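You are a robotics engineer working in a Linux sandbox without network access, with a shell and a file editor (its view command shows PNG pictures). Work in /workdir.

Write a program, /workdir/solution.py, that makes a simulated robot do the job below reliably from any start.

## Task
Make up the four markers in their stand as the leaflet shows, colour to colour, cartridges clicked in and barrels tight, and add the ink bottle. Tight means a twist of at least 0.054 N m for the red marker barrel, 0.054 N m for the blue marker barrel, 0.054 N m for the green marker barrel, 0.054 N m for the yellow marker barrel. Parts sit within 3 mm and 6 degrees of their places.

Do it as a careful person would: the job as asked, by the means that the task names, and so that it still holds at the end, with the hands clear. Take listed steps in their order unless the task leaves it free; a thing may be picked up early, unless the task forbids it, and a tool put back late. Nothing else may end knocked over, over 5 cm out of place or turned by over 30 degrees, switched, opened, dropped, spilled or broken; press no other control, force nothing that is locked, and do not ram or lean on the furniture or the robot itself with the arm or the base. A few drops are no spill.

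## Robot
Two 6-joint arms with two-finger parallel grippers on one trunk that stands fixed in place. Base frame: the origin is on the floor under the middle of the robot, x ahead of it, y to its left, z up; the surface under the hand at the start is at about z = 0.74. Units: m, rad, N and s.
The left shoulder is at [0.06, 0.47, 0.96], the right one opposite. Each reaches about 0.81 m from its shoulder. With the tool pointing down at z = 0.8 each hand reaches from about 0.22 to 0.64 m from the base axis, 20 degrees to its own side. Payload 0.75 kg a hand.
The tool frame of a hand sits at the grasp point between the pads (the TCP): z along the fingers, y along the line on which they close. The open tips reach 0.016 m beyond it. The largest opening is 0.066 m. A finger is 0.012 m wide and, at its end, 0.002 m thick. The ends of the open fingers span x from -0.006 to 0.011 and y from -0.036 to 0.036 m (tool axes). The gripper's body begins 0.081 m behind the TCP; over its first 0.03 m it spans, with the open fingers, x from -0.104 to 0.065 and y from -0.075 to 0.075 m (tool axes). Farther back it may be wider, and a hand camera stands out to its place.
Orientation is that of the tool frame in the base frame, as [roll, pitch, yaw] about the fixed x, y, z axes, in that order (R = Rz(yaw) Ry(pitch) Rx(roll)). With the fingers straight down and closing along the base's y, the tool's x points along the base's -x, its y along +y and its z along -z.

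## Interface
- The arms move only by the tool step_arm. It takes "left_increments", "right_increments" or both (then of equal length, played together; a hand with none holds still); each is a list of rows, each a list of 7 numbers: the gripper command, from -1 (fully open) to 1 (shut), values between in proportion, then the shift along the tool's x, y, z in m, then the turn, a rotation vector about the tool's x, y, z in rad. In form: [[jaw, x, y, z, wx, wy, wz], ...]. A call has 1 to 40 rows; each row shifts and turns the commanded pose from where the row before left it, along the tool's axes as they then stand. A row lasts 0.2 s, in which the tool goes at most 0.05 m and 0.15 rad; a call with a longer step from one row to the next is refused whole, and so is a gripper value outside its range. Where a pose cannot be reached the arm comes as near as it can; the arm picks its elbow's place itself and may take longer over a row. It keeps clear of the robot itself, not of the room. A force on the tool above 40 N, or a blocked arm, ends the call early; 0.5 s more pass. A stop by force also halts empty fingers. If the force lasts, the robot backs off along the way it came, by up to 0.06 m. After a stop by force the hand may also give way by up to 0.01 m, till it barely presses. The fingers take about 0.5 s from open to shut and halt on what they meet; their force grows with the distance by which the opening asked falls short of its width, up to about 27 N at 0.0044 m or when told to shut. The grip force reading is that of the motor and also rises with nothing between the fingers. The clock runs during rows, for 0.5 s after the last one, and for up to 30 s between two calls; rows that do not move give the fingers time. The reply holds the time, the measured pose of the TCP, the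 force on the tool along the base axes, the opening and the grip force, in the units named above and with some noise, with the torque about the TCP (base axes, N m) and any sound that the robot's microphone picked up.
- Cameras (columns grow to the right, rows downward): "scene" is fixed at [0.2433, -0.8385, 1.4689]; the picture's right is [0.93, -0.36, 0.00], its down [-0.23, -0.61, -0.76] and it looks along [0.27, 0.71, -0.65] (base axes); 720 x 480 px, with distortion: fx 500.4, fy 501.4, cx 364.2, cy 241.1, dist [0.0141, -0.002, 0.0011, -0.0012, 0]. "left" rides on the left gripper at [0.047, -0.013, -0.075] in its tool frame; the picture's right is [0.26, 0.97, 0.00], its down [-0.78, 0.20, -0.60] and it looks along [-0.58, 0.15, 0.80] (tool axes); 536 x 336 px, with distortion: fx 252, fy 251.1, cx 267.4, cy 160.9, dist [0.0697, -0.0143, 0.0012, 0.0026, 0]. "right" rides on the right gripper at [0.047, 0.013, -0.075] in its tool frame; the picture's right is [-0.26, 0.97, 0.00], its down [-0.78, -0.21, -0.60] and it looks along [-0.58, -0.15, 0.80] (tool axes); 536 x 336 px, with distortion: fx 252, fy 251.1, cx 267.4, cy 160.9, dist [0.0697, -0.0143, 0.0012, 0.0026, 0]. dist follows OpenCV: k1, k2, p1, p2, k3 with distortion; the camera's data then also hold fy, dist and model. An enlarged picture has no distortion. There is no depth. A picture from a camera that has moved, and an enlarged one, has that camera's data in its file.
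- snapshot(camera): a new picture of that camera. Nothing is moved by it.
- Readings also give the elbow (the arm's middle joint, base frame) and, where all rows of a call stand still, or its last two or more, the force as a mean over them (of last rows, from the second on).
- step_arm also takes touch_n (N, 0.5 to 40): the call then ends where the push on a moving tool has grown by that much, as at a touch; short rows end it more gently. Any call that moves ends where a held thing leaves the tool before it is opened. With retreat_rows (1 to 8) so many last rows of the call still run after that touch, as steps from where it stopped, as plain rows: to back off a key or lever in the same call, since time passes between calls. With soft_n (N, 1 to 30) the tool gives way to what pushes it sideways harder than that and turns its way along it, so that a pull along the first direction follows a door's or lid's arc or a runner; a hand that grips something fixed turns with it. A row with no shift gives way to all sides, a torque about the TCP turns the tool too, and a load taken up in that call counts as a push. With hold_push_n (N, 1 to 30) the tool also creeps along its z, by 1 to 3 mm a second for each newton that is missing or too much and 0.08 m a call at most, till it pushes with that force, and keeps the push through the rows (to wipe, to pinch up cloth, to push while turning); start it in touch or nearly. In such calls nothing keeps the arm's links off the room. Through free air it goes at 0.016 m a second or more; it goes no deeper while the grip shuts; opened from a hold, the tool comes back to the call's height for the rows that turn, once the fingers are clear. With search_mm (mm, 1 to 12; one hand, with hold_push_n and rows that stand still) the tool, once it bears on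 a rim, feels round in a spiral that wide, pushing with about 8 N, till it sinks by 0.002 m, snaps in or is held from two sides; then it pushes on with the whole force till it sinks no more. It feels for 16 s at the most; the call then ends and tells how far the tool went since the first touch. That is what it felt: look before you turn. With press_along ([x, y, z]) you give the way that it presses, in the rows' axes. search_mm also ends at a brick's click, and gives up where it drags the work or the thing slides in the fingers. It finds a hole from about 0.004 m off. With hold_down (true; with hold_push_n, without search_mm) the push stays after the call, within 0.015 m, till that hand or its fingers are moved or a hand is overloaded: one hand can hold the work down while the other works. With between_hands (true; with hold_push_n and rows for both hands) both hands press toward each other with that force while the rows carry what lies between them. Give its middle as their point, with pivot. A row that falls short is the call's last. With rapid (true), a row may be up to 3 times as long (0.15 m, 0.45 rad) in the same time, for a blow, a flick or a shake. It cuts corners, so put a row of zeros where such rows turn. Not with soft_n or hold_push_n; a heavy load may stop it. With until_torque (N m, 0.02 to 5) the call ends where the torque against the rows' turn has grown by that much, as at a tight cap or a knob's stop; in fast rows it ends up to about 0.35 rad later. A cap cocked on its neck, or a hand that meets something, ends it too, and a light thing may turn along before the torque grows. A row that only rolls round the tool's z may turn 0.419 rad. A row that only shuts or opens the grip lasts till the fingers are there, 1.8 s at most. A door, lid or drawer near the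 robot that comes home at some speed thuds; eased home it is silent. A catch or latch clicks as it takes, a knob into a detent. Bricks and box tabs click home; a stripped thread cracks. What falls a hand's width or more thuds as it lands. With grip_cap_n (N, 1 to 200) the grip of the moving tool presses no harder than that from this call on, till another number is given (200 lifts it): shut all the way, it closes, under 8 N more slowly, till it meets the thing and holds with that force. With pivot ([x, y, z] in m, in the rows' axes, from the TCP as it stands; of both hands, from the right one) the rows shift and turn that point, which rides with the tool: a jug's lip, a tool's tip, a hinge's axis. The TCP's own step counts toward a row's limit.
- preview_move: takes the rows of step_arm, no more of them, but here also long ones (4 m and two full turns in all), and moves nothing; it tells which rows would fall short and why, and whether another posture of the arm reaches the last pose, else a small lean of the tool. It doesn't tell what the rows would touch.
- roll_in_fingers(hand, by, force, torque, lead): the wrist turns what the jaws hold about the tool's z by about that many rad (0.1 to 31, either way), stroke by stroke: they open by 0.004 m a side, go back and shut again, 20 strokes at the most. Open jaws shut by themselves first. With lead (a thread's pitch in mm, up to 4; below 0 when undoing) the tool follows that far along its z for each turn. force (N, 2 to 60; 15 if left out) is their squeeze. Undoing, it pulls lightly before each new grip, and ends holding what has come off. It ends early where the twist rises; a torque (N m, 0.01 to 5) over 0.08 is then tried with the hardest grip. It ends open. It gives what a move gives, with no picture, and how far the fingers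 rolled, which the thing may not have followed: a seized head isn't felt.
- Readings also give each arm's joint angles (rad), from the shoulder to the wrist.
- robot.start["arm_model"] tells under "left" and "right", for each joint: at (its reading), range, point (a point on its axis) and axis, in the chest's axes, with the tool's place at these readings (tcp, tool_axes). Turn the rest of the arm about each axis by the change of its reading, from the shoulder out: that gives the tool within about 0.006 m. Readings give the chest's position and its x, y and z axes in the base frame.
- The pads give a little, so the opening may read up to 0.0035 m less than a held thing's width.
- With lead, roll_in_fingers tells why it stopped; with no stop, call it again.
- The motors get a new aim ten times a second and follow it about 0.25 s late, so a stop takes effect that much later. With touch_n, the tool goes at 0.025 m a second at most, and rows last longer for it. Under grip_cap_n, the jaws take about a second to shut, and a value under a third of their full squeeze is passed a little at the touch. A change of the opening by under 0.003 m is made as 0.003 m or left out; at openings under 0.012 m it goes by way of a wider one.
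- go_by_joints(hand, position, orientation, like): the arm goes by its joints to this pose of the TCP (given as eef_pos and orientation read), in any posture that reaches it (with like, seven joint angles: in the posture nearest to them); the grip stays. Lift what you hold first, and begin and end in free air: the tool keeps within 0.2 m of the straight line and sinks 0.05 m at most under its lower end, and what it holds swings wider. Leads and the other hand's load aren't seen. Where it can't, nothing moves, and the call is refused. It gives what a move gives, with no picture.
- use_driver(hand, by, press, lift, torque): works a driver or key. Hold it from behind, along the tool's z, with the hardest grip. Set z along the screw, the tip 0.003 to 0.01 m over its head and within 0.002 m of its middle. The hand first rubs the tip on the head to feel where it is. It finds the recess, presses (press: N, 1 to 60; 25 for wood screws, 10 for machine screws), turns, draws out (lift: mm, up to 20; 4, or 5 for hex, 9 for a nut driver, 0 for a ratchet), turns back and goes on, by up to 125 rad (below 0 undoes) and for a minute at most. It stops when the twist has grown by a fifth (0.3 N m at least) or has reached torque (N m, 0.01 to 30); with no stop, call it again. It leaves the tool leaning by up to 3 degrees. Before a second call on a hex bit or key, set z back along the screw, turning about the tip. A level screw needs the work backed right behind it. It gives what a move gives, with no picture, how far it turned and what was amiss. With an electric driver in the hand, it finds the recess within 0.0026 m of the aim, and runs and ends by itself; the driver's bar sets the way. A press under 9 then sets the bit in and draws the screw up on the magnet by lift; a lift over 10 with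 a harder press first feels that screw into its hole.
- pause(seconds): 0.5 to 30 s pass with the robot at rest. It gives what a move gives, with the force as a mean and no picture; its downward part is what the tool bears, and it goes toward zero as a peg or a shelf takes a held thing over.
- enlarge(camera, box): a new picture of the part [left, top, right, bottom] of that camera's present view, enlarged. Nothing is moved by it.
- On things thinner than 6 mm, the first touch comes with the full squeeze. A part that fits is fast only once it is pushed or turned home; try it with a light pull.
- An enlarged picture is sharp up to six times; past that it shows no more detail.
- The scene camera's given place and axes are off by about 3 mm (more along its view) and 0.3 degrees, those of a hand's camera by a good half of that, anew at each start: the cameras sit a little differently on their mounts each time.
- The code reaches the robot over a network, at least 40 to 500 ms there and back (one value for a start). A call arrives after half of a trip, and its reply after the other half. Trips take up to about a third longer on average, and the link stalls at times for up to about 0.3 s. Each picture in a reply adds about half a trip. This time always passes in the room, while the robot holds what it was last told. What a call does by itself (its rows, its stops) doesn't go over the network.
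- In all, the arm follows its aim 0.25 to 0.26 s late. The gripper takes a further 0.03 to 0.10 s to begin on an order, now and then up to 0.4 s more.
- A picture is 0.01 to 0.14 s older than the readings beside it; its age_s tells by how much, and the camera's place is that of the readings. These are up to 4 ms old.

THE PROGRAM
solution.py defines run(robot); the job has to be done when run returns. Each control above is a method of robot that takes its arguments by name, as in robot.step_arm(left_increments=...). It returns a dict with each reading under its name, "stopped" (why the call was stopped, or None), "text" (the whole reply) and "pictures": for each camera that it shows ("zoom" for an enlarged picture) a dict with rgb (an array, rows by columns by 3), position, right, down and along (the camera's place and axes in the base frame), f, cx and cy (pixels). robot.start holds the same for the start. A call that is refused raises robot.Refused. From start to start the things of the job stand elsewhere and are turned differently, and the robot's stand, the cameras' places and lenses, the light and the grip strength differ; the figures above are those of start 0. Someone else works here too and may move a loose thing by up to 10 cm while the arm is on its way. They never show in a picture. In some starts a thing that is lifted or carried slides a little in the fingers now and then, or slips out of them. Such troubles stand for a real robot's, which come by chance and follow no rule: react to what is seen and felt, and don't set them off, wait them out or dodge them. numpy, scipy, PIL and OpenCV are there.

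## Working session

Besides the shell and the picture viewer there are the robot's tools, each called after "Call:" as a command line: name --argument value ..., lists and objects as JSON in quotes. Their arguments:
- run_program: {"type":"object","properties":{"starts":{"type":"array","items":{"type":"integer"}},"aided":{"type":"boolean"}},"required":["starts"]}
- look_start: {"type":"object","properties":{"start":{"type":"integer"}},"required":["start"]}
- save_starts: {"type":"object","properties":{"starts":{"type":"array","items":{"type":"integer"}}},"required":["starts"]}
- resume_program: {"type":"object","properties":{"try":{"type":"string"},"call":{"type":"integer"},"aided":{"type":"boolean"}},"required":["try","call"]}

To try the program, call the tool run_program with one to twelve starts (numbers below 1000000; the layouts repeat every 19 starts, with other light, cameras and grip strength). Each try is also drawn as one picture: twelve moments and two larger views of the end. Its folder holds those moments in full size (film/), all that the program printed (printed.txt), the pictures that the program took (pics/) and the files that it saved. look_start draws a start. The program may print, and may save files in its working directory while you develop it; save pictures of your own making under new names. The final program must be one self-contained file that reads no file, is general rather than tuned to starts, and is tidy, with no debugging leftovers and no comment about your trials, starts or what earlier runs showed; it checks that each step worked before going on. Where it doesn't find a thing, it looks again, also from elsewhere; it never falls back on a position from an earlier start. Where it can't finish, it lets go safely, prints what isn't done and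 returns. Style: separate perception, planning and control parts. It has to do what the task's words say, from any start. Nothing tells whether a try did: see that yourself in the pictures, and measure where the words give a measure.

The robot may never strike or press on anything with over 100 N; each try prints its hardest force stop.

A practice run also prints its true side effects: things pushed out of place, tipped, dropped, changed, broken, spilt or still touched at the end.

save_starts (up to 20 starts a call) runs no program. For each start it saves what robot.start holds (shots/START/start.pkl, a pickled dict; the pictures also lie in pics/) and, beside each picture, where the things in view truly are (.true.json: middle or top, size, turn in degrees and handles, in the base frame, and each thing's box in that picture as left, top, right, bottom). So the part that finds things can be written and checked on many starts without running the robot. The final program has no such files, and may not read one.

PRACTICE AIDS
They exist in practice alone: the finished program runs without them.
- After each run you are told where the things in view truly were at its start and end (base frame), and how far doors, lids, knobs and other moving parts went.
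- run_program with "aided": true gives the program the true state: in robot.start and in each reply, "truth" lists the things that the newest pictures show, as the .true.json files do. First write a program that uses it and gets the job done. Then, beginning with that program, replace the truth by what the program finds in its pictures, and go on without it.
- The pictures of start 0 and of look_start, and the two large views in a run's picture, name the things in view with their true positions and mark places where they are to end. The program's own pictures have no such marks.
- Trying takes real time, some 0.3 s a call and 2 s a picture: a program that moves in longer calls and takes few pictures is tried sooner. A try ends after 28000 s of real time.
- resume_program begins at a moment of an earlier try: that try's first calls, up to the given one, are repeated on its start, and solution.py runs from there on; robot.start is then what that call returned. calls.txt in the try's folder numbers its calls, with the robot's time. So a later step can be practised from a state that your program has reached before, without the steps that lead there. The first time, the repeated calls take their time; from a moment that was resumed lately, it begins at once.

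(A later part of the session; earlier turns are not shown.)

```bash
cd /workdir; ls; wc -l src/* exp/* tools/*; cat src/a_geom.py
```

```text
exp
pics
runs
shots
solution.py
src
start0
tools
v
   255 src/a_geom.py
   175 src/b_edges.py
   191 src/c_shapes.py
   206 src/d_find.py
    63 src/e_calib.py
   377 src/f_plan.py
   222 src/g_control.py
   182 src/h_hand.py
    49 exp/base1.py
    98 exp/base2.py
    20 exp/e1.py
    16 exp/e10.py
     8 exp/e11.py
    39 exp/e12.py
    18 exp/e13.py
    23 exp/e14.py
    17 exp/e15.py
    27 exp/e2.py
    17 exp/e3.py
    25 exp/e4.py
    23 exp/e5.py
    24 exp/e6.py
    30 exp/e7.py
     5 exp/e8.py
    16 exp/e9.py
    25 tools/an2.py
    35 tools/an3.py
    17 tools/an4.py
    66 tools/an5.py
    24 tools/an6.py
    27 tools/an7.py
    30 tools/an8.py
     2 tools/b.sh
    49 tools/dev.py
     7 tools/lay.py
    10 tools/m.py
    15 tools/mont.py
     9 tools/pic.py
    27 tools/sim.py
     4 tools/sub.py
    10 tools/t1.py
    19 tools/t10.py
     7 tools/t11.py
    16 tools/t2.py
    38 tools/t3.py
    18 tools/t4.py
    27 tools/t5.py
     6 tools/t6.py
     7 tools/t7.py
     7 tools/t8.py
    14 tools/t9.py
     9 tools/truth.py
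  2651 total
import copy
import itertools
import math

import cv2
import numpy as np
from scipy import ndimage
from scipy.optimize import least_squares
from scipy.spatial import cKDTree
from scipy.spatial.transform import Rotation

# ======================================================================
# Geometry
# ======================================================================

EX, EY, EZ = np.eye(3)
DOWN = np.diag([-1.0, 1.0, -1.0])


class Trouble(Exception):
    """A step didn't go as planned."""


def unit(v):
    v = np.asarray(v, float)
    return v / (np.linalg.norm(v, axis=-1, keepdims=True) + 1e-12)


def norm(v):
    return float(np.linalg.norm(v))


def wrap(angle, period=2 * math.pi):
    return (angle + period / 2) % period - period / 2


def rot(rotvec):
    return cv2.Rodrigues(np.asarray(rotvec, float).reshape(3, 1))[0]


def rotvec(R):
    return Rotation.from_matrix(R).as_rotvec()


def pose(R=None, p=None):
    T = np.eye(4)
    if R is not None:
        T[:3, :3] = R
    if p is not None:
        T[:3, 3] = p
    return T


def shift(x=0.0, y=0.0, z=0.0):
    return pose(p=[x, y, z])


def turned(T, angle):
    return T @ pose(rot(EZ * angle))


def raised(T, height):
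    return shift(z=height) @ T


def backed(T, distance):
    return T @ shift(z=-distance)


def inv(T):
    return pose(T[:3, :3].T, -T[:3, :3].T @ T[:3, 3])


def apply(T, points):
    return np.asarray(points, float) @ T[:3, :3].T + T[:3, 3]


def twist(step):
    """Small motion (three shifts, then a rotation vector) as a pose."""
    return pose(rot(step[3:]), step[:3])


def untwist(T):
    return np.concatenate([T[:3, 3], rotvec(T[:3, :3])])


def turn_between(a, b):
    """Shortest rotation that takes direction a to direction b."""
    a, b = unit(a), unit(b)
    axis = np.cross(a, b)
    return rot(unit(axis) * math.atan2(norm(axis), a @ b))


def heading(v):
    return math.atan2(v[1], v[0])


def flat(angle):
    return np.array([math.cos(angle), math.sin(angle), 0.0])


def ring(count, start=0.0):
    """Level directions, evenly spread."""
    angles = start + np.arange(count) * 2 * math.pi / count
    return np.column_stack([np.cos(angles), np.sin(angles), np.zeros(count)])


def angle_between(a, b):
    return math.acos(np.clip(unit(a) @ unit(b), -1, 1))


def pointing(azimuth, tilt=0.0, spin=0.0):
    """Tool orientation: the fingers tilted from straight down toward an azimuth, the camera behind them at no spin."""
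    return rot(EZ * azimuth) @ rot(-EY * tilt) @ DOWN @ rot(EZ * spin)


class View:
    """One picture with its camera; `frame` is the camera's pose (x right, y down, z along)."""

    def __init__(self, picture):
        axes = np.array([picture["right"], picture["down"], picture["along"]], float).T
        u, _, vt = np.linalg.svd(axes)
        self.frame = pose(u @ vt, picture["position"])
        self.focal = np.array([picture["f"], picture.get("fy", picture["f"])], float)
        self.centre = np.array([picture["cx"], picture["cy"]], float)
        self.dist = np.array(picture.get("dist", np.zeros(5)), float)
        self.rgb = np.asarray(picture["rgb"])[..., :3].astype(np.float32)
        self.size = np.array(self.rgb.shape[1::-1])
        self.hidden = np.zeros(self.rgb.shape[:2], np.float32)
        self.white = self.tool = self.joints = None
        self.maps = {}

    def project(self, points):
        """Pixels of points given in the camera's own axes."""
        depth = np.maximum(points[..., 2], 1e-3)
        x, y = points[..., 0] / depth, points[..., 1] / depth
        k1, k2, p1, p2, _ = self.dist
        r2 = np.minimum(x * x + y * y, 2.5)
        gain = 1 + k1 * r2 + k2 * r2 * r2
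        xd = x * gain + 2 * p1 * x * y + p2 * (r2 + 2 * x * x)
        yd = y * gain + p1 * (r2 + 2 * y * y) + 2 * p2 * x * y
        return np.stack([xd, yd], -1) * self.focal + self.centre

    def pixels(self, points):
        """Pixels of points given in the frame that `frame` is given in."""
        return self.project(apply(inv(self.frame), points))

    def rays(self, pixels):
        K = np.array([[self.focal[0], 0, self.centre[0]], [0, self.focal[1], self.centre[1]], [0, 0, 1]])
        pixels = np.asarray(pixels, float)
        xy = cv2.undistortPoints(pixels.reshape(-1, 1, 2), K, self.dist).reshape(-1, 2)
        rays = unit(np.column_stack([xy, np.ones(len(xy))])) @ self.frame[:3, :3].T
        return rays.reshape(pixels.shape[:-1] + (3,))

    def on_plane(self, pixels, height, normal=EZ):
        """Where the pixels' rays meet a plane whose normal points to the camera's side."""
        rays, origin = self.rays(pixels), self.frame[:3, 3]
        return origin + rays * ((height - origin @ normal) / np.minimum(rays @ normal, -1e-3))[..., None]

    def inside(self, pixels, margin=0.0):
        return np.all((pixels >= margin) & (pixels <= self.size - 1 - margin), axis=-1)

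    def sample(self, pixels, image=None):
        image = self.rgb if image is None else image
        pixels = np.asarray(pixels, np.float32)
        grid = pixels.reshape(-1, 1, 2) if pixels.ndim == 2 else pixels
        values = cv2.remap(image, grid[..., 0], grid[..., 1], cv2.INTER_LINEAR, borderMode=cv2.BORDER_REPLICATE)
        return values.reshape(pixels.shape[:-1] + image.shape[2:])


class Kinematics:
    """One arm: waist, shoulder, elbow and a spherical wrist. Joint angles are always those that the robot reads.

    `nominal` is the tool's pose as the robot believes it; `forward` and `inverse` deal in true poses, given the
    errors of the joints' zeros, of the arm's base and of the hand's seat on the wrist.
    """

    def __init__(self, model, chest):
        used = [0, 1, 3, 4, 5, 6]
        at = np.array(model["at"])[used]
        points = np.array(model["point"])[used] + chest
        self.limits = np.array(model["range"])[used]
        self.sense = float(np.sign(model["axis"][0][2]))
        self.shoulder = points[1]
        upper = points[2] - points[1]
        self.upper = norm(upper)
        self.fore = norm(points[4] - points[2])
        self.hand = norm(np.array(model["tcp"]) + chest - points[4])
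        self.crank = math.atan2(upper @ flat(self.sense * at[0]), upper[2]) - at[1]
        self.set_errors(np.zeros(18))

    def set_errors(self, errors):
        self.errors, self.zero_error = errors, errors[:6]
        self.base = pose(p=self.shoulder) @ twist(errors[6:12]) @ pose(p=-self.shoulder)
        self.seat = twist(errors[12:])

    def chain(self, q):
        """Elbow, wrist, the six joint axes and the tool's pose of a faultless arm."""
        s = self.sense
        waist = rot(EZ * s * q[0])
        elbow = self.shoulder + waist @ rot(EY * (q[1] + self.crank)) @ EZ * self.upper
        forearm = waist @ rot(EY * (q[1] + q[2]))
        wrist = elbow + forearm[:, 2] * self.fore
        rolled = forearm @ rot(EZ * s * q[3])
        R = rolled @ rot(EY * q[4]) @ rot(EZ * s * q[5])
        axes = np.array([s * EZ, waist[:, 1], waist[:, 1], s * forearm[:, 2], rolled[:, 1], s * R[:, 2]])
        return elbow, wrist, axes, pose(R, wrist + R[:, 2] * self.hand)

    def nominal(self, q):
        return self.chain(q)[3]

    def forward(self, q):
        return self.base @ self.nominal(q + self.zero_error) @ self.seat

    def jacobian(self, q, point=(0.0, 0.0, 0.0), true=True):
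        elbow, wrist, axes, T = self.chain(q + self.zero_error * true)
        pivots = np.array([self.shoulder, self.shoulder, elbow, wrist, wrist, wrist])
        return np.vstack([np.cross(axes, apply(T, point) - pivots).T, axes.T])

    def shoulder_load(self, q):
        """Torque of the arm's weight about the shoulder, in N m."""
        elbow, wrist, axes, T = self.chain(q)
        moment = 0.93 * (elbow - self.shoulder) + 0.77 * (wrist - self.shoulder) + 0.32 * (T[:3, 3] - self.shoulder)
        return float(np.cross(moment, -9.81 * EZ) @ axes[1])

    def inverse(self, T, margin=0.0):
        """Joint angles (elbow up, wrist bent down) for a tool pose, or None if they leave no such leeway."""
        s, T = self.sense, inv(self.base) @ T @ inv(self.seat)
        d = T[:3, 3] - T[:3, 2] * self.hand - self.shoulder
        bend = (d @ d - self.upper ** 2 - self.fore ** 2) / (2 * self.upper * self.fore)
        if abs(bend) > 1:
            return None
        bend = math.acos(bend)
        lean = math.atan2(math.hypot(d[0], d[1]), d[2]) - math.atan2(
            self.fore * math.sin(bend), self.upper + self.fore * math.cos(bend))
        W = (rot(EZ * heading(d)) @ rot(EY * (lean + bend))).T @ T[:3, :3]
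        q = np.array([s * heading(d), lean - self.crank, bend + self.crank, s * math.atan2(W[1, 2], W[0, 2]),
                      math.acos(np.clip(W[2, 2], -1, 1)), s * math.atan2(W[2, 1], -W[2, 0])]) - self.zero_error
        return q if self.leeway(q) > margin else None

    def leeway(self, q):
        """How far the joints are from their ends, from a stretched elbow and from a straight wrist."""
        least = q + np.minimum(self.zero_error, 0)
        return min(*(q - self.limits[:, 0] - 0.03), *(self.limits[:, 1] - 0.03 - q),
                   0.5 * (least[2] - self.crank - 0.15), least[4] - 0.15)

    def line(self, start, goal, step=0.02, turn=0.12):
        """Joint angles along a straight line of the tool."""
        move, spin = goal[:3, 3] - start[:3, 3], rotvec(start[:3, :3].T @ goal[:3, :3])
        count = max(1, math.ceil(max(norm(move) / step, norm(spin) / turn)))
        path = [self.inverse(pose(start[:3, :3] @ rot(spin * k / count), start[:3, 3] + move * k / count), -0.02)
                for k in range(1, count + 1)]
        if any(q is None for q in path):
            raise Trouble("a pose is out of reach")
        return path
```

```bash
cd /workdir; cat src/f_plan.py
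```

```text
# ======================================================================
# Planning: the scene, and what the hand would touch in it
# ======================================================================


BODY_FRONT, BODY_TOP = 0.19, 0.855   # the robot's own trunk, with the margin that the arms keep from it
SEAT_HEIGHT = {NIB: -0.029, CARTRIDGE: -0.005, BARREL: 0.013, BOTTLE: -0.012}   # of each part's foot, over the stand's top


def frustum(z0, x0, y0, z1, x1, y1, spacing):
    """Points all over a block with a rectangle at each end; lengths in mm, the result in m."""
    counts = [int(size / spacing) + 2 for size in (np.ptp([*x0, *x1]), np.ptp([*y0, *y1]), abs(z1 - z0))]
    u, v, w = (grid.ravel() for grid in np.meshgrid(*(np.linspace(0, 1, count) for count in counts)))
    ends = [np.column_stack([x[0] + u * (x[1] - x[0]), y[0] + v * (y[1] - y[0]), np.full(len(u), z)])
            for x, y, z in ((x0, y0, z0), (x1, y1, z1))]
    return (ends[0] + w[:, None] * (ends[1] - ends[0]))[(u * (1 - u) * v * (1 - v) * w * (1 - w)) == 0] / 1000


def block(x, y, z, spacing=11):
    return frustum(z[0], x, y, z[1], x, y, spacing)


FINGER = np.vstack([frustum(17.4, (-1.7, 8), (0, 2), 0, (-8, 11.6), (0, 9.5), 5),
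                    frustum(0, (-8, 11.6), (0, 9.5), -25, (-19, 18), (2, 21), 8),
                    frustum(-25, (-24, 24), (3, 24), -68, (-30, 32), (6, 31), 11)])
HAND_BODY = np.vstack([block((-38, 35), (-81, 81), (-65, -100)), block((35, 69), (-32, 32), (-62, -92)),
                       block((-113, -60), (-28, 28), (-86, -137)), block((-60, 15), (-30, 30), (-100, -130), 15),
                       block((-40, 40), (-40, 40), (-130, -240), 20)])


def hand_points(opening):
    finger = FINGER + EY * opening / 2
    return np.vstack([finger, finger * [1, -1, 1], HAND_BODY])


def box_distance(points, half):
    beyond = np.abs(points) - half
    return np.linalg.norm(np.maximum(beyond, 0), axis=-1) + np.minimum(beyond.max(-1), 0)


class Part:
    """A part and its pose, which is None while the part is in a hand or its whereabouts are unknown."""

    def __init__(self, shape, colour=None, T=None):
        self.shape, self.colour, self.T = shape, colour, T
        self.name = f"{colour} {shape.kind}" if colour else shape.kind
        self.in_stand = self.done = False

    @property
    def middle(self):
        return apply(self.T, EZ * self.shape.length / 2)

    @property
    def upright(self):
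        return self.T[2, 2] > 0.8

    def distance(self, points):
        local = apply(inv(self.T), points)
        low, high, radius = self.shape.cylinders.T
        out = np.hypot(local[:, 0], local[:, 1])[:, None] - radius
        beyond = np.maximum(low - local[:, 2:], local[:, 2:] - high)
        return float(np.min(np.hypot(np.maximum(out, 0), np.maximum(beyond, 0)) + np.minimum(np.maximum(out, beyond), 0)))


class Scene:
    """What is known of the things on the table."""

    def __init__(self):
        self.stand = None
        self.parts = {(shape, colour): Part(shape, colour) for shape in (NIB, CARTRIDGE, BARREL) for colour in COLOURS}
        self.parts[BOTTLE, None] = Part(BOTTLE)
        self.collars, self.boards = [], {}
        self.front, self.back = 0.3, 0.62
        self.level = 0.0   # how much higher than their nominal heights the floors appeared at the last close look

    def things(self):
        return [part for part in [*self.parts.values(), *self.collars] if part.T is not None]

    def floors_near(self, point):
        """The heights that a part seen at about a point may rest on."""
        return sorted(set(self.floor(point + 0.015 * ring(4))))

    def in_work_area(self, point):
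        return self.front - 0.1 < point[0] < self.back - 0.02 and abs(point[1]) < 0.9

    def on_board(self, point):
        return self.floor(point) > TABLE_Z

    def add_collars(self, poses):
        for T in poses:
            if all(norm(T[:3, 3] - old.T[:3, 3]) > 0.018 for old in self.collars):
                self.collars.append(Part(COLLAR, None, T))

    def rest(self, part, T, close=False):
        """Take a loose part to be at a pose, set down flat if it nearly is. A close look tells the floor's level."""
        part.T, part.in_stand = T, False
        axis = EZ if part.upright else unit(T[:3, 2] * [1, 1, 0])
        under = part.shape.length / 2 if part.upright else part.shape.radius
        afloat = part.middle[2] - under - self.floor(part.middle)
        if angle_between(axis, T[:3, 2]) < 0.09 and abs(afloat) < 0.006:
            if close:
                self.level = float(np.clip(afloat, -0.003, 0.003))
            middle = part.middle + EZ * (self.level - afloat)
            part.T = pose(turn_between(T[:3, 2], axis) @ T[:3, :3], middle - axis * part.shape.length / 2)

    def put_stand(self, T):
        """Take the stand, with all that is in it, to be at a new pose."""
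        T = stand_pose(place_of(T))
        for part in self.things():
            if part.in_stand:
                part.T = T @ inv(self.stand) @ part.T
        self.stand = T

    def seat(self, part, stand=None):
        """A part's pose once it is in place."""
        x = RECESS_X if part.shape is BOTTLE else SOCKET_X[part.colour]
        return (self.stand if stand is None else stand) @ shift(x, 0.0, SEAT_HEIGHT[part.shape])

    def filled(self):
        return [part.colour or "bottle" for part in self.things() if part.in_stand]

    def floor(self, points):
        """Height of the table, or of the board on it, under points."""
        points = np.asarray(points, float)
        height = np.full(points.shape[:-1], TABLE_Z)
        for board in self.boards.values():
            height[np.all(np.abs(apply(inv(board), points)[..., :2]) < BOARD_HALF, axis=-1)] = BOARD_TOP
        return height

    def clearance(self, points, ignore=(), enough=0.03):
        """Least distance of points from the scene, up to `enough`; `ignore` may hold parts, "stand" and "floor"."""
        least = min(enough, np.min(self.back + 0.25 * (points[:, 2] - TABLE_Z) - points[:, 0]))
        points = points[points[:, 2] < 0.885 + enough]
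        if not len(points):
            return least
        least = min(least, np.min(np.maximum(points[:, 0] - BODY_FRONT, points[:, 2] - BODY_TOP)))
        if "floor" not in ignore:
            least = min(least, np.min(points[:, 2] - self.floor(points)) - self.level)
        if "stand" not in ignore:
            local = apply(inv(self.stand), points) + EZ * STAND_HEIGHT / 2
            least = min(least, box_distance(local, (*STAND_HALF, STAND_HEIGHT / 2)).min())
        for part in self.things():
            if part not in ignore:
                near = np.abs(points - part.middle).max(1) < part.shape.length / 2 + part.shape.radius + max(least, 0)
                if near.any():
                    least = min(least, part.distance(points[near]) + (0.0 if part.upright else 0.002))
        return least


def grasp_pose(lean, height, pad=PAD):
    """A part's pose in the tool frame when pinched at a height; at a positive lean its foot is on the camera's side."""
    up = np.array([-math.sin(lean), 0.0, -math.cos(lean)])
    return pose(np.column_stack([EY, np.cross(up, EY), up]), pad - up * height)


def route(kin, scene, start, goal, points, margin=0.012):
    """Joint stations that take the hand's points through free air from one posture to another, or None."""
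    def gap(q):
        return scene.clearance(apply(kin.forward(q), points))

    def free(a, b):
        count = int(np.max(np.abs(b - a) * [30, 30, 25, 8, 12, 8])) + 2
        needed = np.minimum(margin, np.minimum(gap(a) + 0.004 * np.arange(count), gap(b) + 0.004 * np.arange(count)[::-1]))
        return all(gap(a + (b - a) * k / (count - 1)) > needed[k] - 0.003 for k in range(count))

    def lifted(q, height):
        over = kin.inverse(raised(kin.forward(q), height))
        return over if over is not None else q - np.array([0, height / 0.5, 0, 0, 0, 0])

    if free(start, goal):
        return [goal]
    for height in (0.04, 0.08, 0.13, 0.2):
        first, last = lifted(start, height), lifted(goal, height)
        if free(start, first) and free(last, goal):
            for tuck in (0.0, 0.25, 0.5):
                middle = (first + last) / 2 - np.array([0, tuck, -0.5 * tuck, 0, 0, 0])
                if free(first, middle) and free(middle, last):
                    return [first, middle, last, goal]
    return None


def merit(kin, scene, poses, points, ignore=()):
    """How good a run of tool poses is for the arm's joints and for clearance (up to 2), or None if it won't do."""
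    leeway, gap = 0.25, 0.008
    joints = [kin.inverse(T, 0.04) for T in poses]
    if any(q is None for q in joints) or np.ptp(joints, axis=0).max() > 0.9:
        return None
    for T, q in zip(poses, joints):
        leeway, gap = min(leeway, kin.leeway(q)), scene.clearance(apply(T, points), ignore, gap)
        if gap < 0.0012:
            return None
    return math.sqrt(leeway / 0.25) + math.sqrt(gap / 0.008)


def pick_turns(part):
    """Turns about its own axis at which a part offers itself to the fingers."""
    if not part.upright:
        return math.atan2(-part.T[2, 0], part.T[2, 1]) + np.array([0.0, math.pi])
    return np.arange(6) * math.pi / 3 + math.pi / 6 if part.shape is NIB else np.arange(24) * math.pi / 12


def picks(kin, scene, part, lean, height, lift):
    """The ways (merit, tool pose, opening) to pinch a part at a height, the fingers leaning to it by an angle."""
    low, high, radii = part.shape.cylinders.T
    width = 2 * radii[(high > height - 0.006) & (part.upright | (low < height + 0.006))].max()
    for turn in pick_turns(part):
        tool = turned(part.T, turn) @ inv(grasp_pose(math.radians(lean), height))
        if tool[2, 2] > -0.5:
            continue
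        tips = apply(tool, [[x, 0, TIP_Z] for x in TIP_X])
        tool = raised(tool, max(0.0, np.max(scene.floor(tips) + scene.level + 0.0025 - tips[:, 2])))
        poses = [tool, backed(tool, 0.02), backed(tool, 0.05), raised(tool, lift)]
        if kin.inverse(tool, 0.04) is not None:
            for slack in (0.016, 0.011, 0.007):
                value = merit(kin, scene, poses, hand_points(width + slack), [part])
                if value is not None:
                    yield value + 40 * slack, tool, width + slack
                    break


def best_of(ways):
    return max(ways, key=lambda way: way[0], default=None)


def placements(kin, scene, part, grasp, target, turns, lift, ignore=()):
    """The ways (merit, tool pose) to put a held part at a target, turned about its axis by any of the given angles."""
    points = hand_points(2 * part.shape.radius + 0.009)
    for turn in turns:
        tool = turned(target, turn) @ inv(grasp)
        value = merit(kin, scene, [tool, backed(tool, 0.03), raised(tool, lift)], points, [part, *ignore])
        if value is not None:
            yield value, tool


def in_sight(view, points):
    """Share of some points that a picture shows clear of its borders and of the fingers."""
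    pixels = view.pixels(points)
    ahead = apply(inv(view.frame), points)[:, 2] > 0.02
    return float(np.mean(ahead & view.inside(pixels, 8) & (view.sample(pixels, view.hidden) < 0.5)))


def facing(mount, target, azimuth, elevation, distance, spin=0.0, row=-0.22):
    """The tool pose whose camera looks down at a target, which then shows a little above the picture's middle."""
    ray = mount[:3, :3] @ unit([0.0, row, 1.0])
    sight = flat(azimuth) * math.cos(elevation) - EZ * math.sin(elevation)
    R = pointing(azimuth, 0.0, spin)
    R = turn_between(R @ ray, sight) @ R
    return pose(R, target - distance * sight - R @ mount[:3, 3])


def viewpoints(kin, mount, scene, target, distances, points, elevations=(0.8, 1.1, 1.4)):
    """Joint angles from which the hand's camera has a target in view, with the hand well clear of everything."""
    found = []
    for distance, elevation, azimuth, spin in itertools.product(
            distances, elevations, np.arange(12) * math.pi / 6, np.arange(4) * math.pi / 2):
        tool = facing(mount, target, azimuth, elevation, distance, spin)
        q = kin.inverse(tool, 0.15) if tool[2, 2] < -0.6 else None
        if q is not None and abs(q[3]) < 1.8 and abs(q[5]) < 2.6 and scene.clearance(apply(tool, points)) > 0.025:
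            found.append(q)
    return found


def effort(a, b):
    return norm((a - b) * [2.0, 2.0, 2.0, 1.0, 1.0, 0.7])


# Per kind of part: the height at which to pinch it, the leans of the fingers to it (degrees, the best first) when
# it stands and when it lies, and how far to lift it.
GRIPS = {NIB: (0.036, (30, 20, 40, 50, 10, 0), (48, 52, 44, 56, 60, 64), 0.04),
         CARTRIDGE: (0.053, (15, 20, 10, 25, 30, 0, 36, 42), (50, 54, 46, 58, 62), 0.035),
         BARREL: (0.070, (0, 10, 20, 30), (50, 54, 46, 58, 62), 0.045),
         BOTTLE: (0.055, (0, 10, 20, 30, 40), (50, 54, 46, 58, 62), 0.04)}
HOVER = 0.004   # of a part's foot over what it goes into


def entry_height(shape):
    """How far over its seat a part is when its foot is level with the top of what it goes into."""
    below = {CARTRIDGE: NIB, BARREL: CARTRIDGE}.get(shape)
    return (SEAT_HEIGHT[below] + below.length if below else 0.0) - SEAT_HEIGHT[shape]


def best_seating(kin, scene, part, grasp):
    """The best way (merit, tool pose) to bring a part in a given grasp to its seat, or None."""
    turns = np.arange(6) * math.pi / 3 if part.shape is NIB else np.arange(24) * math.pi / 12
    short = 0.005 if part.shape is NIB else 0.0
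    options = placements(kin, scene, part, grasp, raised(scene.seat(part), short), turns,
                         entry_height(part.shape) + HOVER + 0.01 - short)
    return best_of((value, raised(tool, -short)) for value, tool in options)


def best_transfer(kin, scene, part, quick=False):
    """The best way (merit, tool pose, opening) to take a part so that it can go straight to its seat, or None."""
    height, standing, lying_down, lift = GRIPS[part.shape]
    leans, ways = standing if part.upright else lying_down, []
    for rank, lean in enumerate(leans[1:2] if quick else leans):
        pick = best_of(picks(kin, scene, part, lean, height, lift))
        seating = pick and best_seating(kin, scene, part, inv(pick[1]) @ part.T)
        if seating:
            ways.append((pick[0] + seating[0] - 0.06 * rank, *pick[1:]))
    return best_of(ways)


def free_spots(scene, part):
    """Places on the boards and on the table next to them with room around, the nearest to a part first."""
    spots = []
    for board in scene.boards.values():
        for x, y in itertools.product(np.arange(-0.12, 0.13, 0.03), np.arange(-0.21, 0.22, 0.03)):
            spot = apply(board, [x, y, 0.0])
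            around = spot + ring(8) * (part.shape.length / 2 + 0.008)
            floors = scene.floor(around)
            spot[2] = around[:, 2] = floors.max() + 0.01
            if np.ptp(floors) == 0 and around[:, 0].min() > scene.front + 0.01:
                if scene.clearance(np.vstack([around, spot]), [part, "floor"]) > 0.008:
                    spots.append(spot - EZ * 0.01)
    return sorted(spots, key=lambda spot: norm(spot - part.middle))


def best_restaging(kin, scene, part, receiver=None):
    """A way (merit, tool pose, opening, pose to leave it in) to move a part to where it is easy to take, or None."""
    height, standing, _, lift = GRIPS[part.shape]
    grips = itertools.product(standing, [height]) if part.upright else itertools.product(
        (90, 75, 105, 60, 120), part.shape.length * np.array([0.6, 0.75, 0.45, 0.9, 0.23]))
    pick = best_of((value - 0.01 * rank - 0.3 * (not 0.4 < grip[1] / part.shape.length < 0.8), tool, opening)
                   for rank, grip in enumerate(grips) for value, tool, opening in picks(kin, scene, part, *grip, lift))
    if pick is None:
        return None
    was, ground, ways = part.T, np.append(part.middle[:2], scene.floor(part.middle)), []
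    for rank, spot in enumerate(free_spots(scene, part)[::2]):
        for azimuth in np.arange(8) * math.pi / 4:
            move = pose(rot(EZ * azimuth), spot) @ pose(p=-ground)
            down = merit(kin, scene, [move @ pick[1], raised(move @ pick[1], lift)], hand_points(pick[2]), [part])
            if down is not None:
                part.T = move @ was
                onward = best_transfer(receiver or kin, scene, part, quick=True)
                part.T = was
                if onward:
                    ways.append((pick[0] + down + onward[0] - 0.02 * rank, *pick[1:], move @ was))
        if len(ways) > 8:
            break
    return best_of(ways)


def meetings(shape, given, giver_opening):
    """The grasps (merit, grasp, opening) in which a second hand can take a part by its top from a hand that holds it."""
    other = cKDTree(apply(inv(given), hand_points(giver_opening)))
    opening = 2 * shape.radius + 0.014
    points, found = hand_points(opening), []
    turns = np.arange(6) * math.pi / 3 + math.pi / 6 if shape is NIB else np.arange(12) * math.pi / 6
    for lean, turn in itertools.product((0, 15, 30), turns):
        grasp = turned(grasp_pose(math.radians(lean), GRIPS[shape][0]), turn)
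        gaps = [other.query(apply(inv(grasp), points - EZ * back))[0] for back in (0.0, 0.02)]
        fingers = min(gap[:2 * len(FINGER)].min() for gap in gaps)
        body = min(gap[2 * len(FINGER):].min() for gap in gaps)
        if fingers > 0.005 and body > 0.03:
            found.append((min(fingers, 0.01) / 0.01 + min(body, 0.06) / 0.12 - 0.01 * lean, grasp, opening))
    return sorted(found, key=lambda way: -way[0])


def best_handover(giver, taker, scene, shape, given, giver_opening):
    """The best way (merit, giver's tool pose, taker's grasp, taker's opening) to pass a part on in the air, or None."""
    ways, side = [], np.sign(taker.shoulder[1])
    for value, grasp, opening in meetings(shape, given, giver_opening)[:4]:
        for x, y, azimuth, tilt, spin in itertools.product((0.38, 0.43), (0.0, 0.06 * side), -side * np.radians([60, 90, 120]),
                                                           (0.3, 0.55, 0.8), np.arange(12) * math.pi / 6):
            taking = pose(pointing(azimuth, tilt, spin), [x, y, 0.9])
            giving = taking @ grasp @ inv(given)
            joints = [giver.inverse(giving, 0.15), taker.inverse(taking, 0.15), taker.inverse(backed(taking, 0.06), 0.1)]
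            if all(q is not None for q in joints):
                ease = sum(min(kin.leeway(q), 0.4) - 0.1 * abs(q[3]) for kin, q in zip((giver, taker), joints))
                ways.append((value + ease, giving, grasp, opening))
    for way in sorted(ways, key=lambda way: -way[0]):
        poses = way[1], way[1] @ given @ inv(way[2])
        if all(scene.clearance(apply(T, hand_points(0.03))) > 0.02 for T in poses):
            return way
    return None
```

```bash
cd /workdir; cat src/g_control.py src/h_hand.py
```

```text
# ======================================================================
# Control: one arm, with its joints' friction and zero errors made up for
# ======================================================================

FULL_OPENING = 0.066
STIFFNESS = np.array([43.0, 265.0, 227.0, 10.0, 37.0, 10.0])   # N m per rad
JOINT_STEP = np.array([0.07, 0.07, 0.09, 0.14, 0.14, 0.14])    # rad per row in free air
STILL = [0.0] * 6


class Link:
    """The robot's controls, with the newest readings and the sounds heard kept at hand."""

    def __init__(self, robot):
        self.robot, self.state, self.heard = robot, robot.start, ""

    def call(self, control, **arguments):
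        try:
            reply = getattr(self.robot, control)(**arguments)
        except self.robot.Refused as refusal:
            raise Trouble(f"{control} was refused ({refusal})") from refusal
        if "time_s" in reply:
            self.state = reply
        self.heard += " ".join(line for line in reply["text"].splitlines() if "sound" in line.lower())
        return reply


class Arm:
    """Moves one hand. All poses are true ones: the readings, corrected by the arm's calibration."""

    def __init__(self, link, name, kinematics):
        self.link, self.name, self.kin = link, name, kinematics
        self.lens = View(link.state["pictures"][name])
        self.given_mount = inv(self.read_pose()) @ self.lens.frame
        self.mount = self.given_mount
        self.white = None
        self.jaw = -1.0
        self.sense = np.ones(6)
        self.aim, self.aim_known = self.read_joints(), False

    # ---- readings

    def reading(self, key):
        return self.link.state[f"{self.name}_{key}"]

    def read_pose(self):
        return pose(Rotation.from_euler("xyz", self.reading("orientation")).as_matrix(), self.reading("eef_pos"))

    def read_joints(self, read=None):
        """The coarse joint readings, sharpened by the finer reading of the tool's pose."""
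        q = np.array(self.reading("joint angles"), float)[[0, 1, 3, 4, 5, 6]]
        model, read = self.kin.nominal(q), self.read_pose() if read is None else read
        scale = np.array([1e4] * 3 + [2e3] * 3)
        gap = np.concatenate([read[:3, 3] - model[:3, 3], rotvec(read[:3, :3] @ model[:3, :3].T)]) * scale
        J = self.kin.jacobian(q, true=False) * scale[:, None]
        return q + np.linalg.solve(J.T @ J + np.eye(6) * 1e6, J.T @ gap)

    @property
    def joints(self):
        return self.read_joints()

    @property
    def tool(self):
        return self.kin.forward(self.joints)

    @property
    def opening(self):
        return float(self.reading("gripper_width"))

    def blank_view(self, tool):
        """What the camera would take in with the tool at a pose."""
        view = copy.copy(self.lens)
        view.frame = tool @ self.mount
        view.hidden = finger_mask(view, tool, self.opening)
        return view

    def look(self, at=None, zoom=1.0):
        """A picture of the hand's camera, enlarged about the points `at` if they are given."""
        if at is None:
            picture = self.link.call("snapshot", camera=self.name)["pictures"][self.name]
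        else:
            whole = self.blank_view(self.tool)
            pixels = whole.pixels(np.reshape(at, (-1, 3)))
            size = whole.size / np.clip(min(zoom, *(whole.size / (np.ptp(pixels, axis=0) + 1e-6))), 1.0, 6.0)
            corner = np.clip((pixels.min(0) + pixels.max(0) - size) / 2, 0, whole.size - size)
            box = [int(value) for value in (*corner, *(corner + size))]
            picture = self.link.call("enlarge", camera=self.name, box=box)["pictures"]["zoom"]
        view = View(picture)
        view.joints = self.read_joints(view.frame @ inv(self.given_mount))
        view.tool = self.kin.forward(view.joints)
        view.frame = view.tool @ self.mount
        view.hidden = finger_mask(view, view.tool, self.opening)
        view.white = white_of(view) if self.white is None else self.white
        return view

    # ---- joint motion

    def friction(self, q):
        """Middle and half width of the band by which each joint's aim leads its reading."""
        load = self.kin.shoulder_load(q)
        return (np.array([0, -1 - 2.7 * load, -7.5, 0, 0, 0]) / 1000,
                np.array([2.0, 10 + 1.4 * abs(load), 7.5, 3.2, 4.0, 3.0]) / 1000)

    def lead(self, q, sense):
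        middle, half = self.friction(q)
        return middle + half * sense

    def strained(self):
        """Whether a joint lags by more than its friction explains, as it does when the hand bears on something."""
        middle, half = self.friction(self.joints)
        return bool(np.any(np.abs(self.aim - self.joints - middle) > half + [0.015, 0.009, 0.009, 0.025, 0.02, 0.03]))

    def send(self, aims, rest=1, **options):
        """Play joint aims as rows, then rest. Returns whether the rows ran to their end."""
        rows, last, planned = [], self.kin.nominal(self.aim), self.aim
        for aim in aims:
            step = untwist(inv(last) @ self.kin.nominal(aim))
            parts = int(max(norm(step[:3]) / 0.046, norm(step[3:]) / 0.142)) + 1
            for k in range(1, parts + 1):
                following = self.kin.nominal(planned + (aim - planned) * k / parts)
                rows.append(untwist(inv(last) @ following).tolist())
                last = following
            planned = aim
        rows = [[self.jaw] + row for row in rows + [STILL] * rest]
        for first in range(0, len(rows), 40):
            reply = self.link.call("step_arm", **{f"{self.name}_increments": rows[first:first + 40]}, **options)
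            if reply["stopped"] or "out of reach" in reply["text"]:
                self.lose_aim()
                return False
        self.aim = planned
        return True

    def lose_aim(self):
        """After a stop the commanded pose is only known to lie near the measured one."""
        self.aim, self.aim_known = self.read_joints(), False

    def reset_aim(self):
        """In free air, set the commanded pose to a known one where the hand stands."""
        self.sense = np.zeros(6)
        aim = self.read_joints() + self.lead(self.joints, self.sense)
        T = self.kin.nominal(aim)
        self.link.call("go_by_joints", hand=self.name, position=T[:3, 3].tolist(), like=np.insert(aim, 2, 0).tolist(),
                       orientation=Rotation.from_matrix(T[:3, :3]).as_euler("xyz").tolist())
        self.aim, self.aim_known = aim, True

    def follow(self, path, rest=1, **options):
        """Run through joint angles, each joint's aim leading by its friction."""
        start, sense = self.joints, self.sense
        offset = self.aim - self.read_joints() - self.lead(start, sense)
        aims, anchor = [], start
        for q in path:
            moved = np.abs(q - anchor) > 0.0005
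            sense, anchor = np.where(moved, np.sign(q - anchor), sense), np.where(moved, q, anchor)
            if self.aim_known:
                offset = offset * np.where((sense != self.sense) | (np.abs(q - start) > 0.03), 0.0, 1.0)
            aims.append(q + self.lead(q, sense) + offset)
        self.sense = sense
        return self.send(aims, rest, **options)

    def swing(self, *stations):
        """Go through free air by straight lines in the joints' angles."""
        if not self.aim_known:
            self.reset_aim()
        path = [self.joints]
        for q in stations:
            here, count = path[-1], int(np.abs((q - path[-1]) / JOINT_STEP).max()) + 1
            path += [here + (q - here) * k / count for k in range(1, count + 1)]
        if not self.follow(path[1:]):
            raise Trouble(f"the {self.name} arm was stopped on its way")

    def glide(self, goal, step=0.02, **options):
        """Move the tool along a straight line."""
        return self.follow(self.kin.line(self.tool, goal, step), **options)

    def settle(self, goal, point=(0.0, 0.0, 0.0), tolerance=(0.0008, 0.0008, 0.0015), turn=0.02, tries=5):
        """Nudge the joints that serve best until a point of the tool is at its goal. Returns what is left."""
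        scale = 1 / np.concatenate([tolerance, np.full(3, turn)])
        for attempt in range(tries + 1):
            q = self.joints
            T = self.kin.forward(q)
            gap = np.concatenate([apply(goal, point) - apply(T, point), rotvec(goal[:3, :3] @ T[:3, :3].T)])
            there = max(norm(gap[:2] * scale[:2]), abs(gap[2] * scale[2]), norm(gap[3:]) / turn) < 1
            if there or attempt == tries or self.strained():
                return gap[:3]
            J = self.kin.jacobian(q, point) * scale[:, None]
            step = best_nudge(J, gap * scale, self.sense, self.friction(q)[1])
            sense = np.where(step != 0, np.sign(step), self.sense)
            self.send([self.aim + step + 0.8 * (self.lead(q, sense) - self.lead(q, self.sense))])
            self.sense = sense

    def push(self, force, point, steps=4, rest=1):
        """Bear on what the tool touches at a point with a force, by aiming each joint beyond where it stands."""
        q = self.joints
        torque = self.kin.jacobian(q, point)[:3].T @ force
        self.sense = np.where(np.abs(torque) > 0.002 * STIFFNESS, np.sign(torque), 0.0)
        goal = q + self.lead(q, self.sense) + torque / STIFFNESS
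        return self.send([self.aim + (goal - self.aim) * (k + 1) / steps for k in range(steps)], rest)

    def relax(self, steps=3):
        """Take the strain out of the joints, leaving the hand where it is."""
        return self.push(np.zeros(3), PAD, steps)

    def grip(self, opening, rest=1, **options):
        self.jaw = float(np.clip(1 - 2 * opening / FULL_OPENING, -1, 1))
        return self.send([], rest, **options)


def best_nudge(J, gap, sense, band):
    """The joint steps that close a gap best, given that each joint moved, and more so one reversed, lands unsurely."""
    best, lowest = np.zeros(6), math.inf
    for used in itertools.product((False, True), repeat=6):
        used = np.array(used)
        if used.any():
            step = np.zeros(6)
            step[used] = np.linalg.solve(J[:, used].T @ J[:, used] + np.eye(used.sum()) * 400, J[:, used].T @ gap)
            unsure = used * (0.0015 + 0.2 * band * (step * sense < 0))
            cost = np.sum((J @ step - gap) ** 2) + np.sum((J * unsure) ** 2)
            if cost < lowest:
                best, lowest = step, cost
    return best


# ======================================================================
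# Control: an arm at work in the scene, looking, taking and putting
# ======================================================================


class Hand:
    """An arm with its camera in the scene. `held` is the part in its fingers, `grasp` that part's pose in the tool."""

    def __init__(self, arm, scene):
        self.arm, self.kin, self.scene = arm, arm.kin, scene
        self.side = float(np.sign(arm.kin.shoulder[1]))
        self.held = self.grasp = None

    # ---- getting about

    def points(self):
        points = hand_points(self.arm.opening)
        return points if self.held is None else np.vstack([points, apply(self.grasp, self.held.shape.hull())])

    def go(self, goal):
        """Go through free air to a tool pose or to joint angles."""
        q = self.kin.inverse(goal) if goal.ndim == 2 else goal
        stations = None if q is None else route(self.kin, self.scene, self.arm.joints, q, self.points())
        if stations is None:
            raise Trouble(f"no free way for the {self.arm.name} arm")
        self.arm.swing(*stations)

    def park(self):
        home = self.kin.inverse(pose(pointing(0.0), [0.3, self.side * 0.55, 1.0]))
        if effort(home, self.arm.joints) > 0.1:
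            self.go(home)

    def best_lookout(self, poses, points):
        """Of some tool poses, the free one that shows the most of some points; earlier ones win a tie."""
        hand, scores = self.points(), []
        for rank, T in enumerate(poses):
            free = self.kin.inverse(T, 0.03) is not None and self.scene.clearance(apply(T, hand)) > 0.012
            scores.append(in_sight(self.arm.blank_view(T), points) - 0.01 * rank if free else -math.inf)
        if max(scores) < 0:
            raise Trouble("no free place to look from")
        return poses[int(np.argmax(scores))]

    # ---- looking

    def look_at(self, target, distance=0.28, unlike=()):
        """A picture of a place from the handiest viewpoint whose camera isn't near any of those in `unlike`."""
        options = viewpoints(self.kin, self.arm.mount, self.scene, target, [distance, 1.3 * distance], self.points())
        if not options:
            return None

        def cost(q):
            eye = (self.kin.forward(q) @ self.arm.mount)[:3, 3]
            crowding = sum(max(0.0, 1 - norm(eye - view.frame[:3, 3]) / 0.15) for view in unlike)
            return effort(q, self.arm.joints) + 8 * norm(eye - target) + 3 * crowding + 3 * angle_between(eye - target, EZ)

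        self.go(min(options, key=cost))
        return self.arm.look()

    def stand_in(self, view, slack=0.004):
        """The stand's exact pose in a picture, if it is about where it was; the scene learns of it."""
        scene = self.scene
        things = [(part.shape, part.T) for part in scene.things() if part.in_stand]
        things += [(self.held.shape, view.tool @ self.grasp)] if self.held else []
        reach = slack * view.focal[0] / norm(view.frame[:3, 3] - scene.stand[:3, 3])
        fit = fit_outline([hiding(view, things)], lambda eye: stand_outline(eye, scene.filled()), scene.stand,
                          [slack, slack, 0.002, 0.008, 0.008, 5 * slack], (2 * reach + 4, reach + 3, 4, 3, 2))
        dbg("stand", view, fit, scene.stand)
        if fit.support < 0.45 or fit.count < 60:
            return None
        scene.put_stand(fit.T)
        return fit.T

    def check_held(self):
        """See how the held part sits in the fingers."""
        part, arm = self.held, self.arm
        if arm.opening > 0.004:
            view = arm.look(apply(arm.tool @ self.grasp, part.shape.hull(0.01)), 4.0)
            fit = find_held(view, part.shape, part.colour, self.grasp)
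            dbg("held", view, fit, view.tool @ self.grasp, part)
            if fit.support > 0.5:
                self.grasp = inv(view.tool) @ fit.T
                return
        else:
            self.held = None
        raise Trouble(f"the {part.name} isn't held as it should be")

    def inspect(self, part, tool):
        """Look closely at a loose part and its neighbours, with the hand turned as it will take it."""
        arm, scene = self.arm, self.scene
        around = apply(part.T, part.shape.hull(0.008))
        offsets = [(x, 0.0, -back) for back in (0.06, 0.09, 0.13) for x in (0.02, 0.0, 0.04)]
        self.go(self.best_lookout([tool @ shift(*offset) for offset in offsets], around))
        view = arm.look(apply(part.T, part.shape.hull(0.03)), 3.0)
        fits = find_parts(view, part.shape, part.colour, scene.floors_near, lambda point: norm(point - part.middle) < 0.06)
        dbg("inspect", view, fits[0] if fits else None, part.T, part)
        if not fits or fits[0].support < 0.55 or norm(apply(fits[0].T, EZ * part.shape.length / 2) - part.middle) > 0.012:
            part.T = None
            raise Trouble(f"the {part.name} isn't where it was")
        scene.rest(part, fits[0].T, close=True)
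        for other in scene.things():
            if other is not part and not other.in_stand and norm(other.middle - part.middle) < 0.08:
                fit = fit_part([view], other.shape, other.colour, other.T, (0.004, 0.001, 0.02), 0.005)
                if fit.support > 0.6 and fit.count > 20:
                    scene.rest(other, fit.T)
        scene.add_collars(find_collars(view, scene.on_board))

    # ---- taking and letting go

    def take(self, part, tool, opening):
        """Close in along the fingers, pinch the part and lift it."""
        arm = self.arm
        arm.grip(opening)
        self.go(backed(tool, 0.04))
        arm.glide(backed(tool, 0.02), 0.01)
        arm.settle(backed(tool, 0.02), PAD, (0.0008, 0.0008, 0.003), tries=3)
        arm.glide(tool, 0.006)
        gap = arm.settle(tool, PAD, (0.0015, 0.0015, 0.001), 0.04, tries=2)
        dbg("take", arm, tool)
        if norm(gap) > 0.004:
            self.withdraw(0.04)
            raise Trouble(f"the fingers didn't get to the {part.name}")
        arm.grip(0.0, 2)
        dbg("shut", arm, tool)
        was, part.T, part.in_stand = part.T, None, False
        self.held, self.grasp = part, inv(arm.tool) @ was
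        arm.glide(raised(arm.tool, GRIPS[part.shape][3]), 0.008)
        self.check_held()

    def put_down(self, T):
        """Leave the held part on the table or a board."""
        part, arm = self.held, self.arm
        tool = min((turned(T, turn) @ inv(self.grasp) for turn in np.arange(72) * math.pi / 36),
                   key=lambda option: abs(option[2, 1]) + option[2, 2] + (self.kin.inverse(option, 0.02) is None) * 9)
        self.go(raised(tool, 0.03))
        arm.glide(raised(tool, 0.001), 0.006)
        arm.settle(raised(tool, 0.001), PAD, (0.004, 0.004, 0.001), 0.06, tries=2)
        left = arm.tool @ self.grasp
        self.let_go()
        self.scene.rest(part, left)
        self.withdraw(0.03)

    def let_go(self, slack=0.009):
        self.arm.grip(min(2 * self.held.shape.radius + slack, FULL_OPENING), 3)
        self.held = None

    def withdraw(self, distance):
        self.arm.glide(backed(self.arm.tool, distance), 0.01)

    # ---- putting a part into the stand

    def approach_seat(self):
        """Bring the held part to just over its seat, checking on the way that the stand is where it was."""
        part, scene = self.held, self.scene
        seating = best_seating(self.kin, scene, part, self.grasp)
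        if seating is None:
            raise Trouble(f"the {part.name} can't be put in as it is held")
        over = raised(seating[1], entry_height(part.shape) + HOVER)
        turn = inv(scene.stand) @ seating[1] @ self.grasp
        ahead = unit((over @ self.arm.mount)[:3, 2] * [1, 1, 0])
        poses = [pose(p=EZ * up - ahead * back) @ over for up in (0.03, 0.05, 0.015) for back in (0.0, 0.04, 0.08, 0.12)]
        marks = apply(scene.stand, [[x, y, 0] for x in np.linspace(-0.12, 0.12, 7) for y in (-0.035, 0.0, 0.035)])
        self.go(self.best_lookout(poses, marks))
        if self.stand_in(self.arm.look(), 0.006) is None:
            raise Trouble("the stand isn't where it was")
        self.go(raised(scene.stand @ turn @ inv(self.grasp), entry_height(part.shape) + HOVER + 0.008))
        return turn

    def align(self, turn, height, tolerance=0.0007):
        """With the held part at a height over its seat, see both and steer the one over the other."""
        part, arm, scene = self.held, self.arm, self.scene
        foot = apply(self.grasp, EZ * (0.018 if part.shape is NIB else 0.0))
        goal = raised(scene.stand @ turn, height) @ inv(self.grasp)
        arm.glide(goal, 0.005)
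        stand = self.stand_in(arm.look(), 0.003)
        if stand is None:
            raise Trouble("the stand isn't where it was")
        goal = raised(stand @ turn, height) @ inv(self.grasp)
        gap = arm.settle(goal, foot, (tolerance, tolerance, 0.0015), 0.025)
        dbg("align", arm, goal)
        return goal
```

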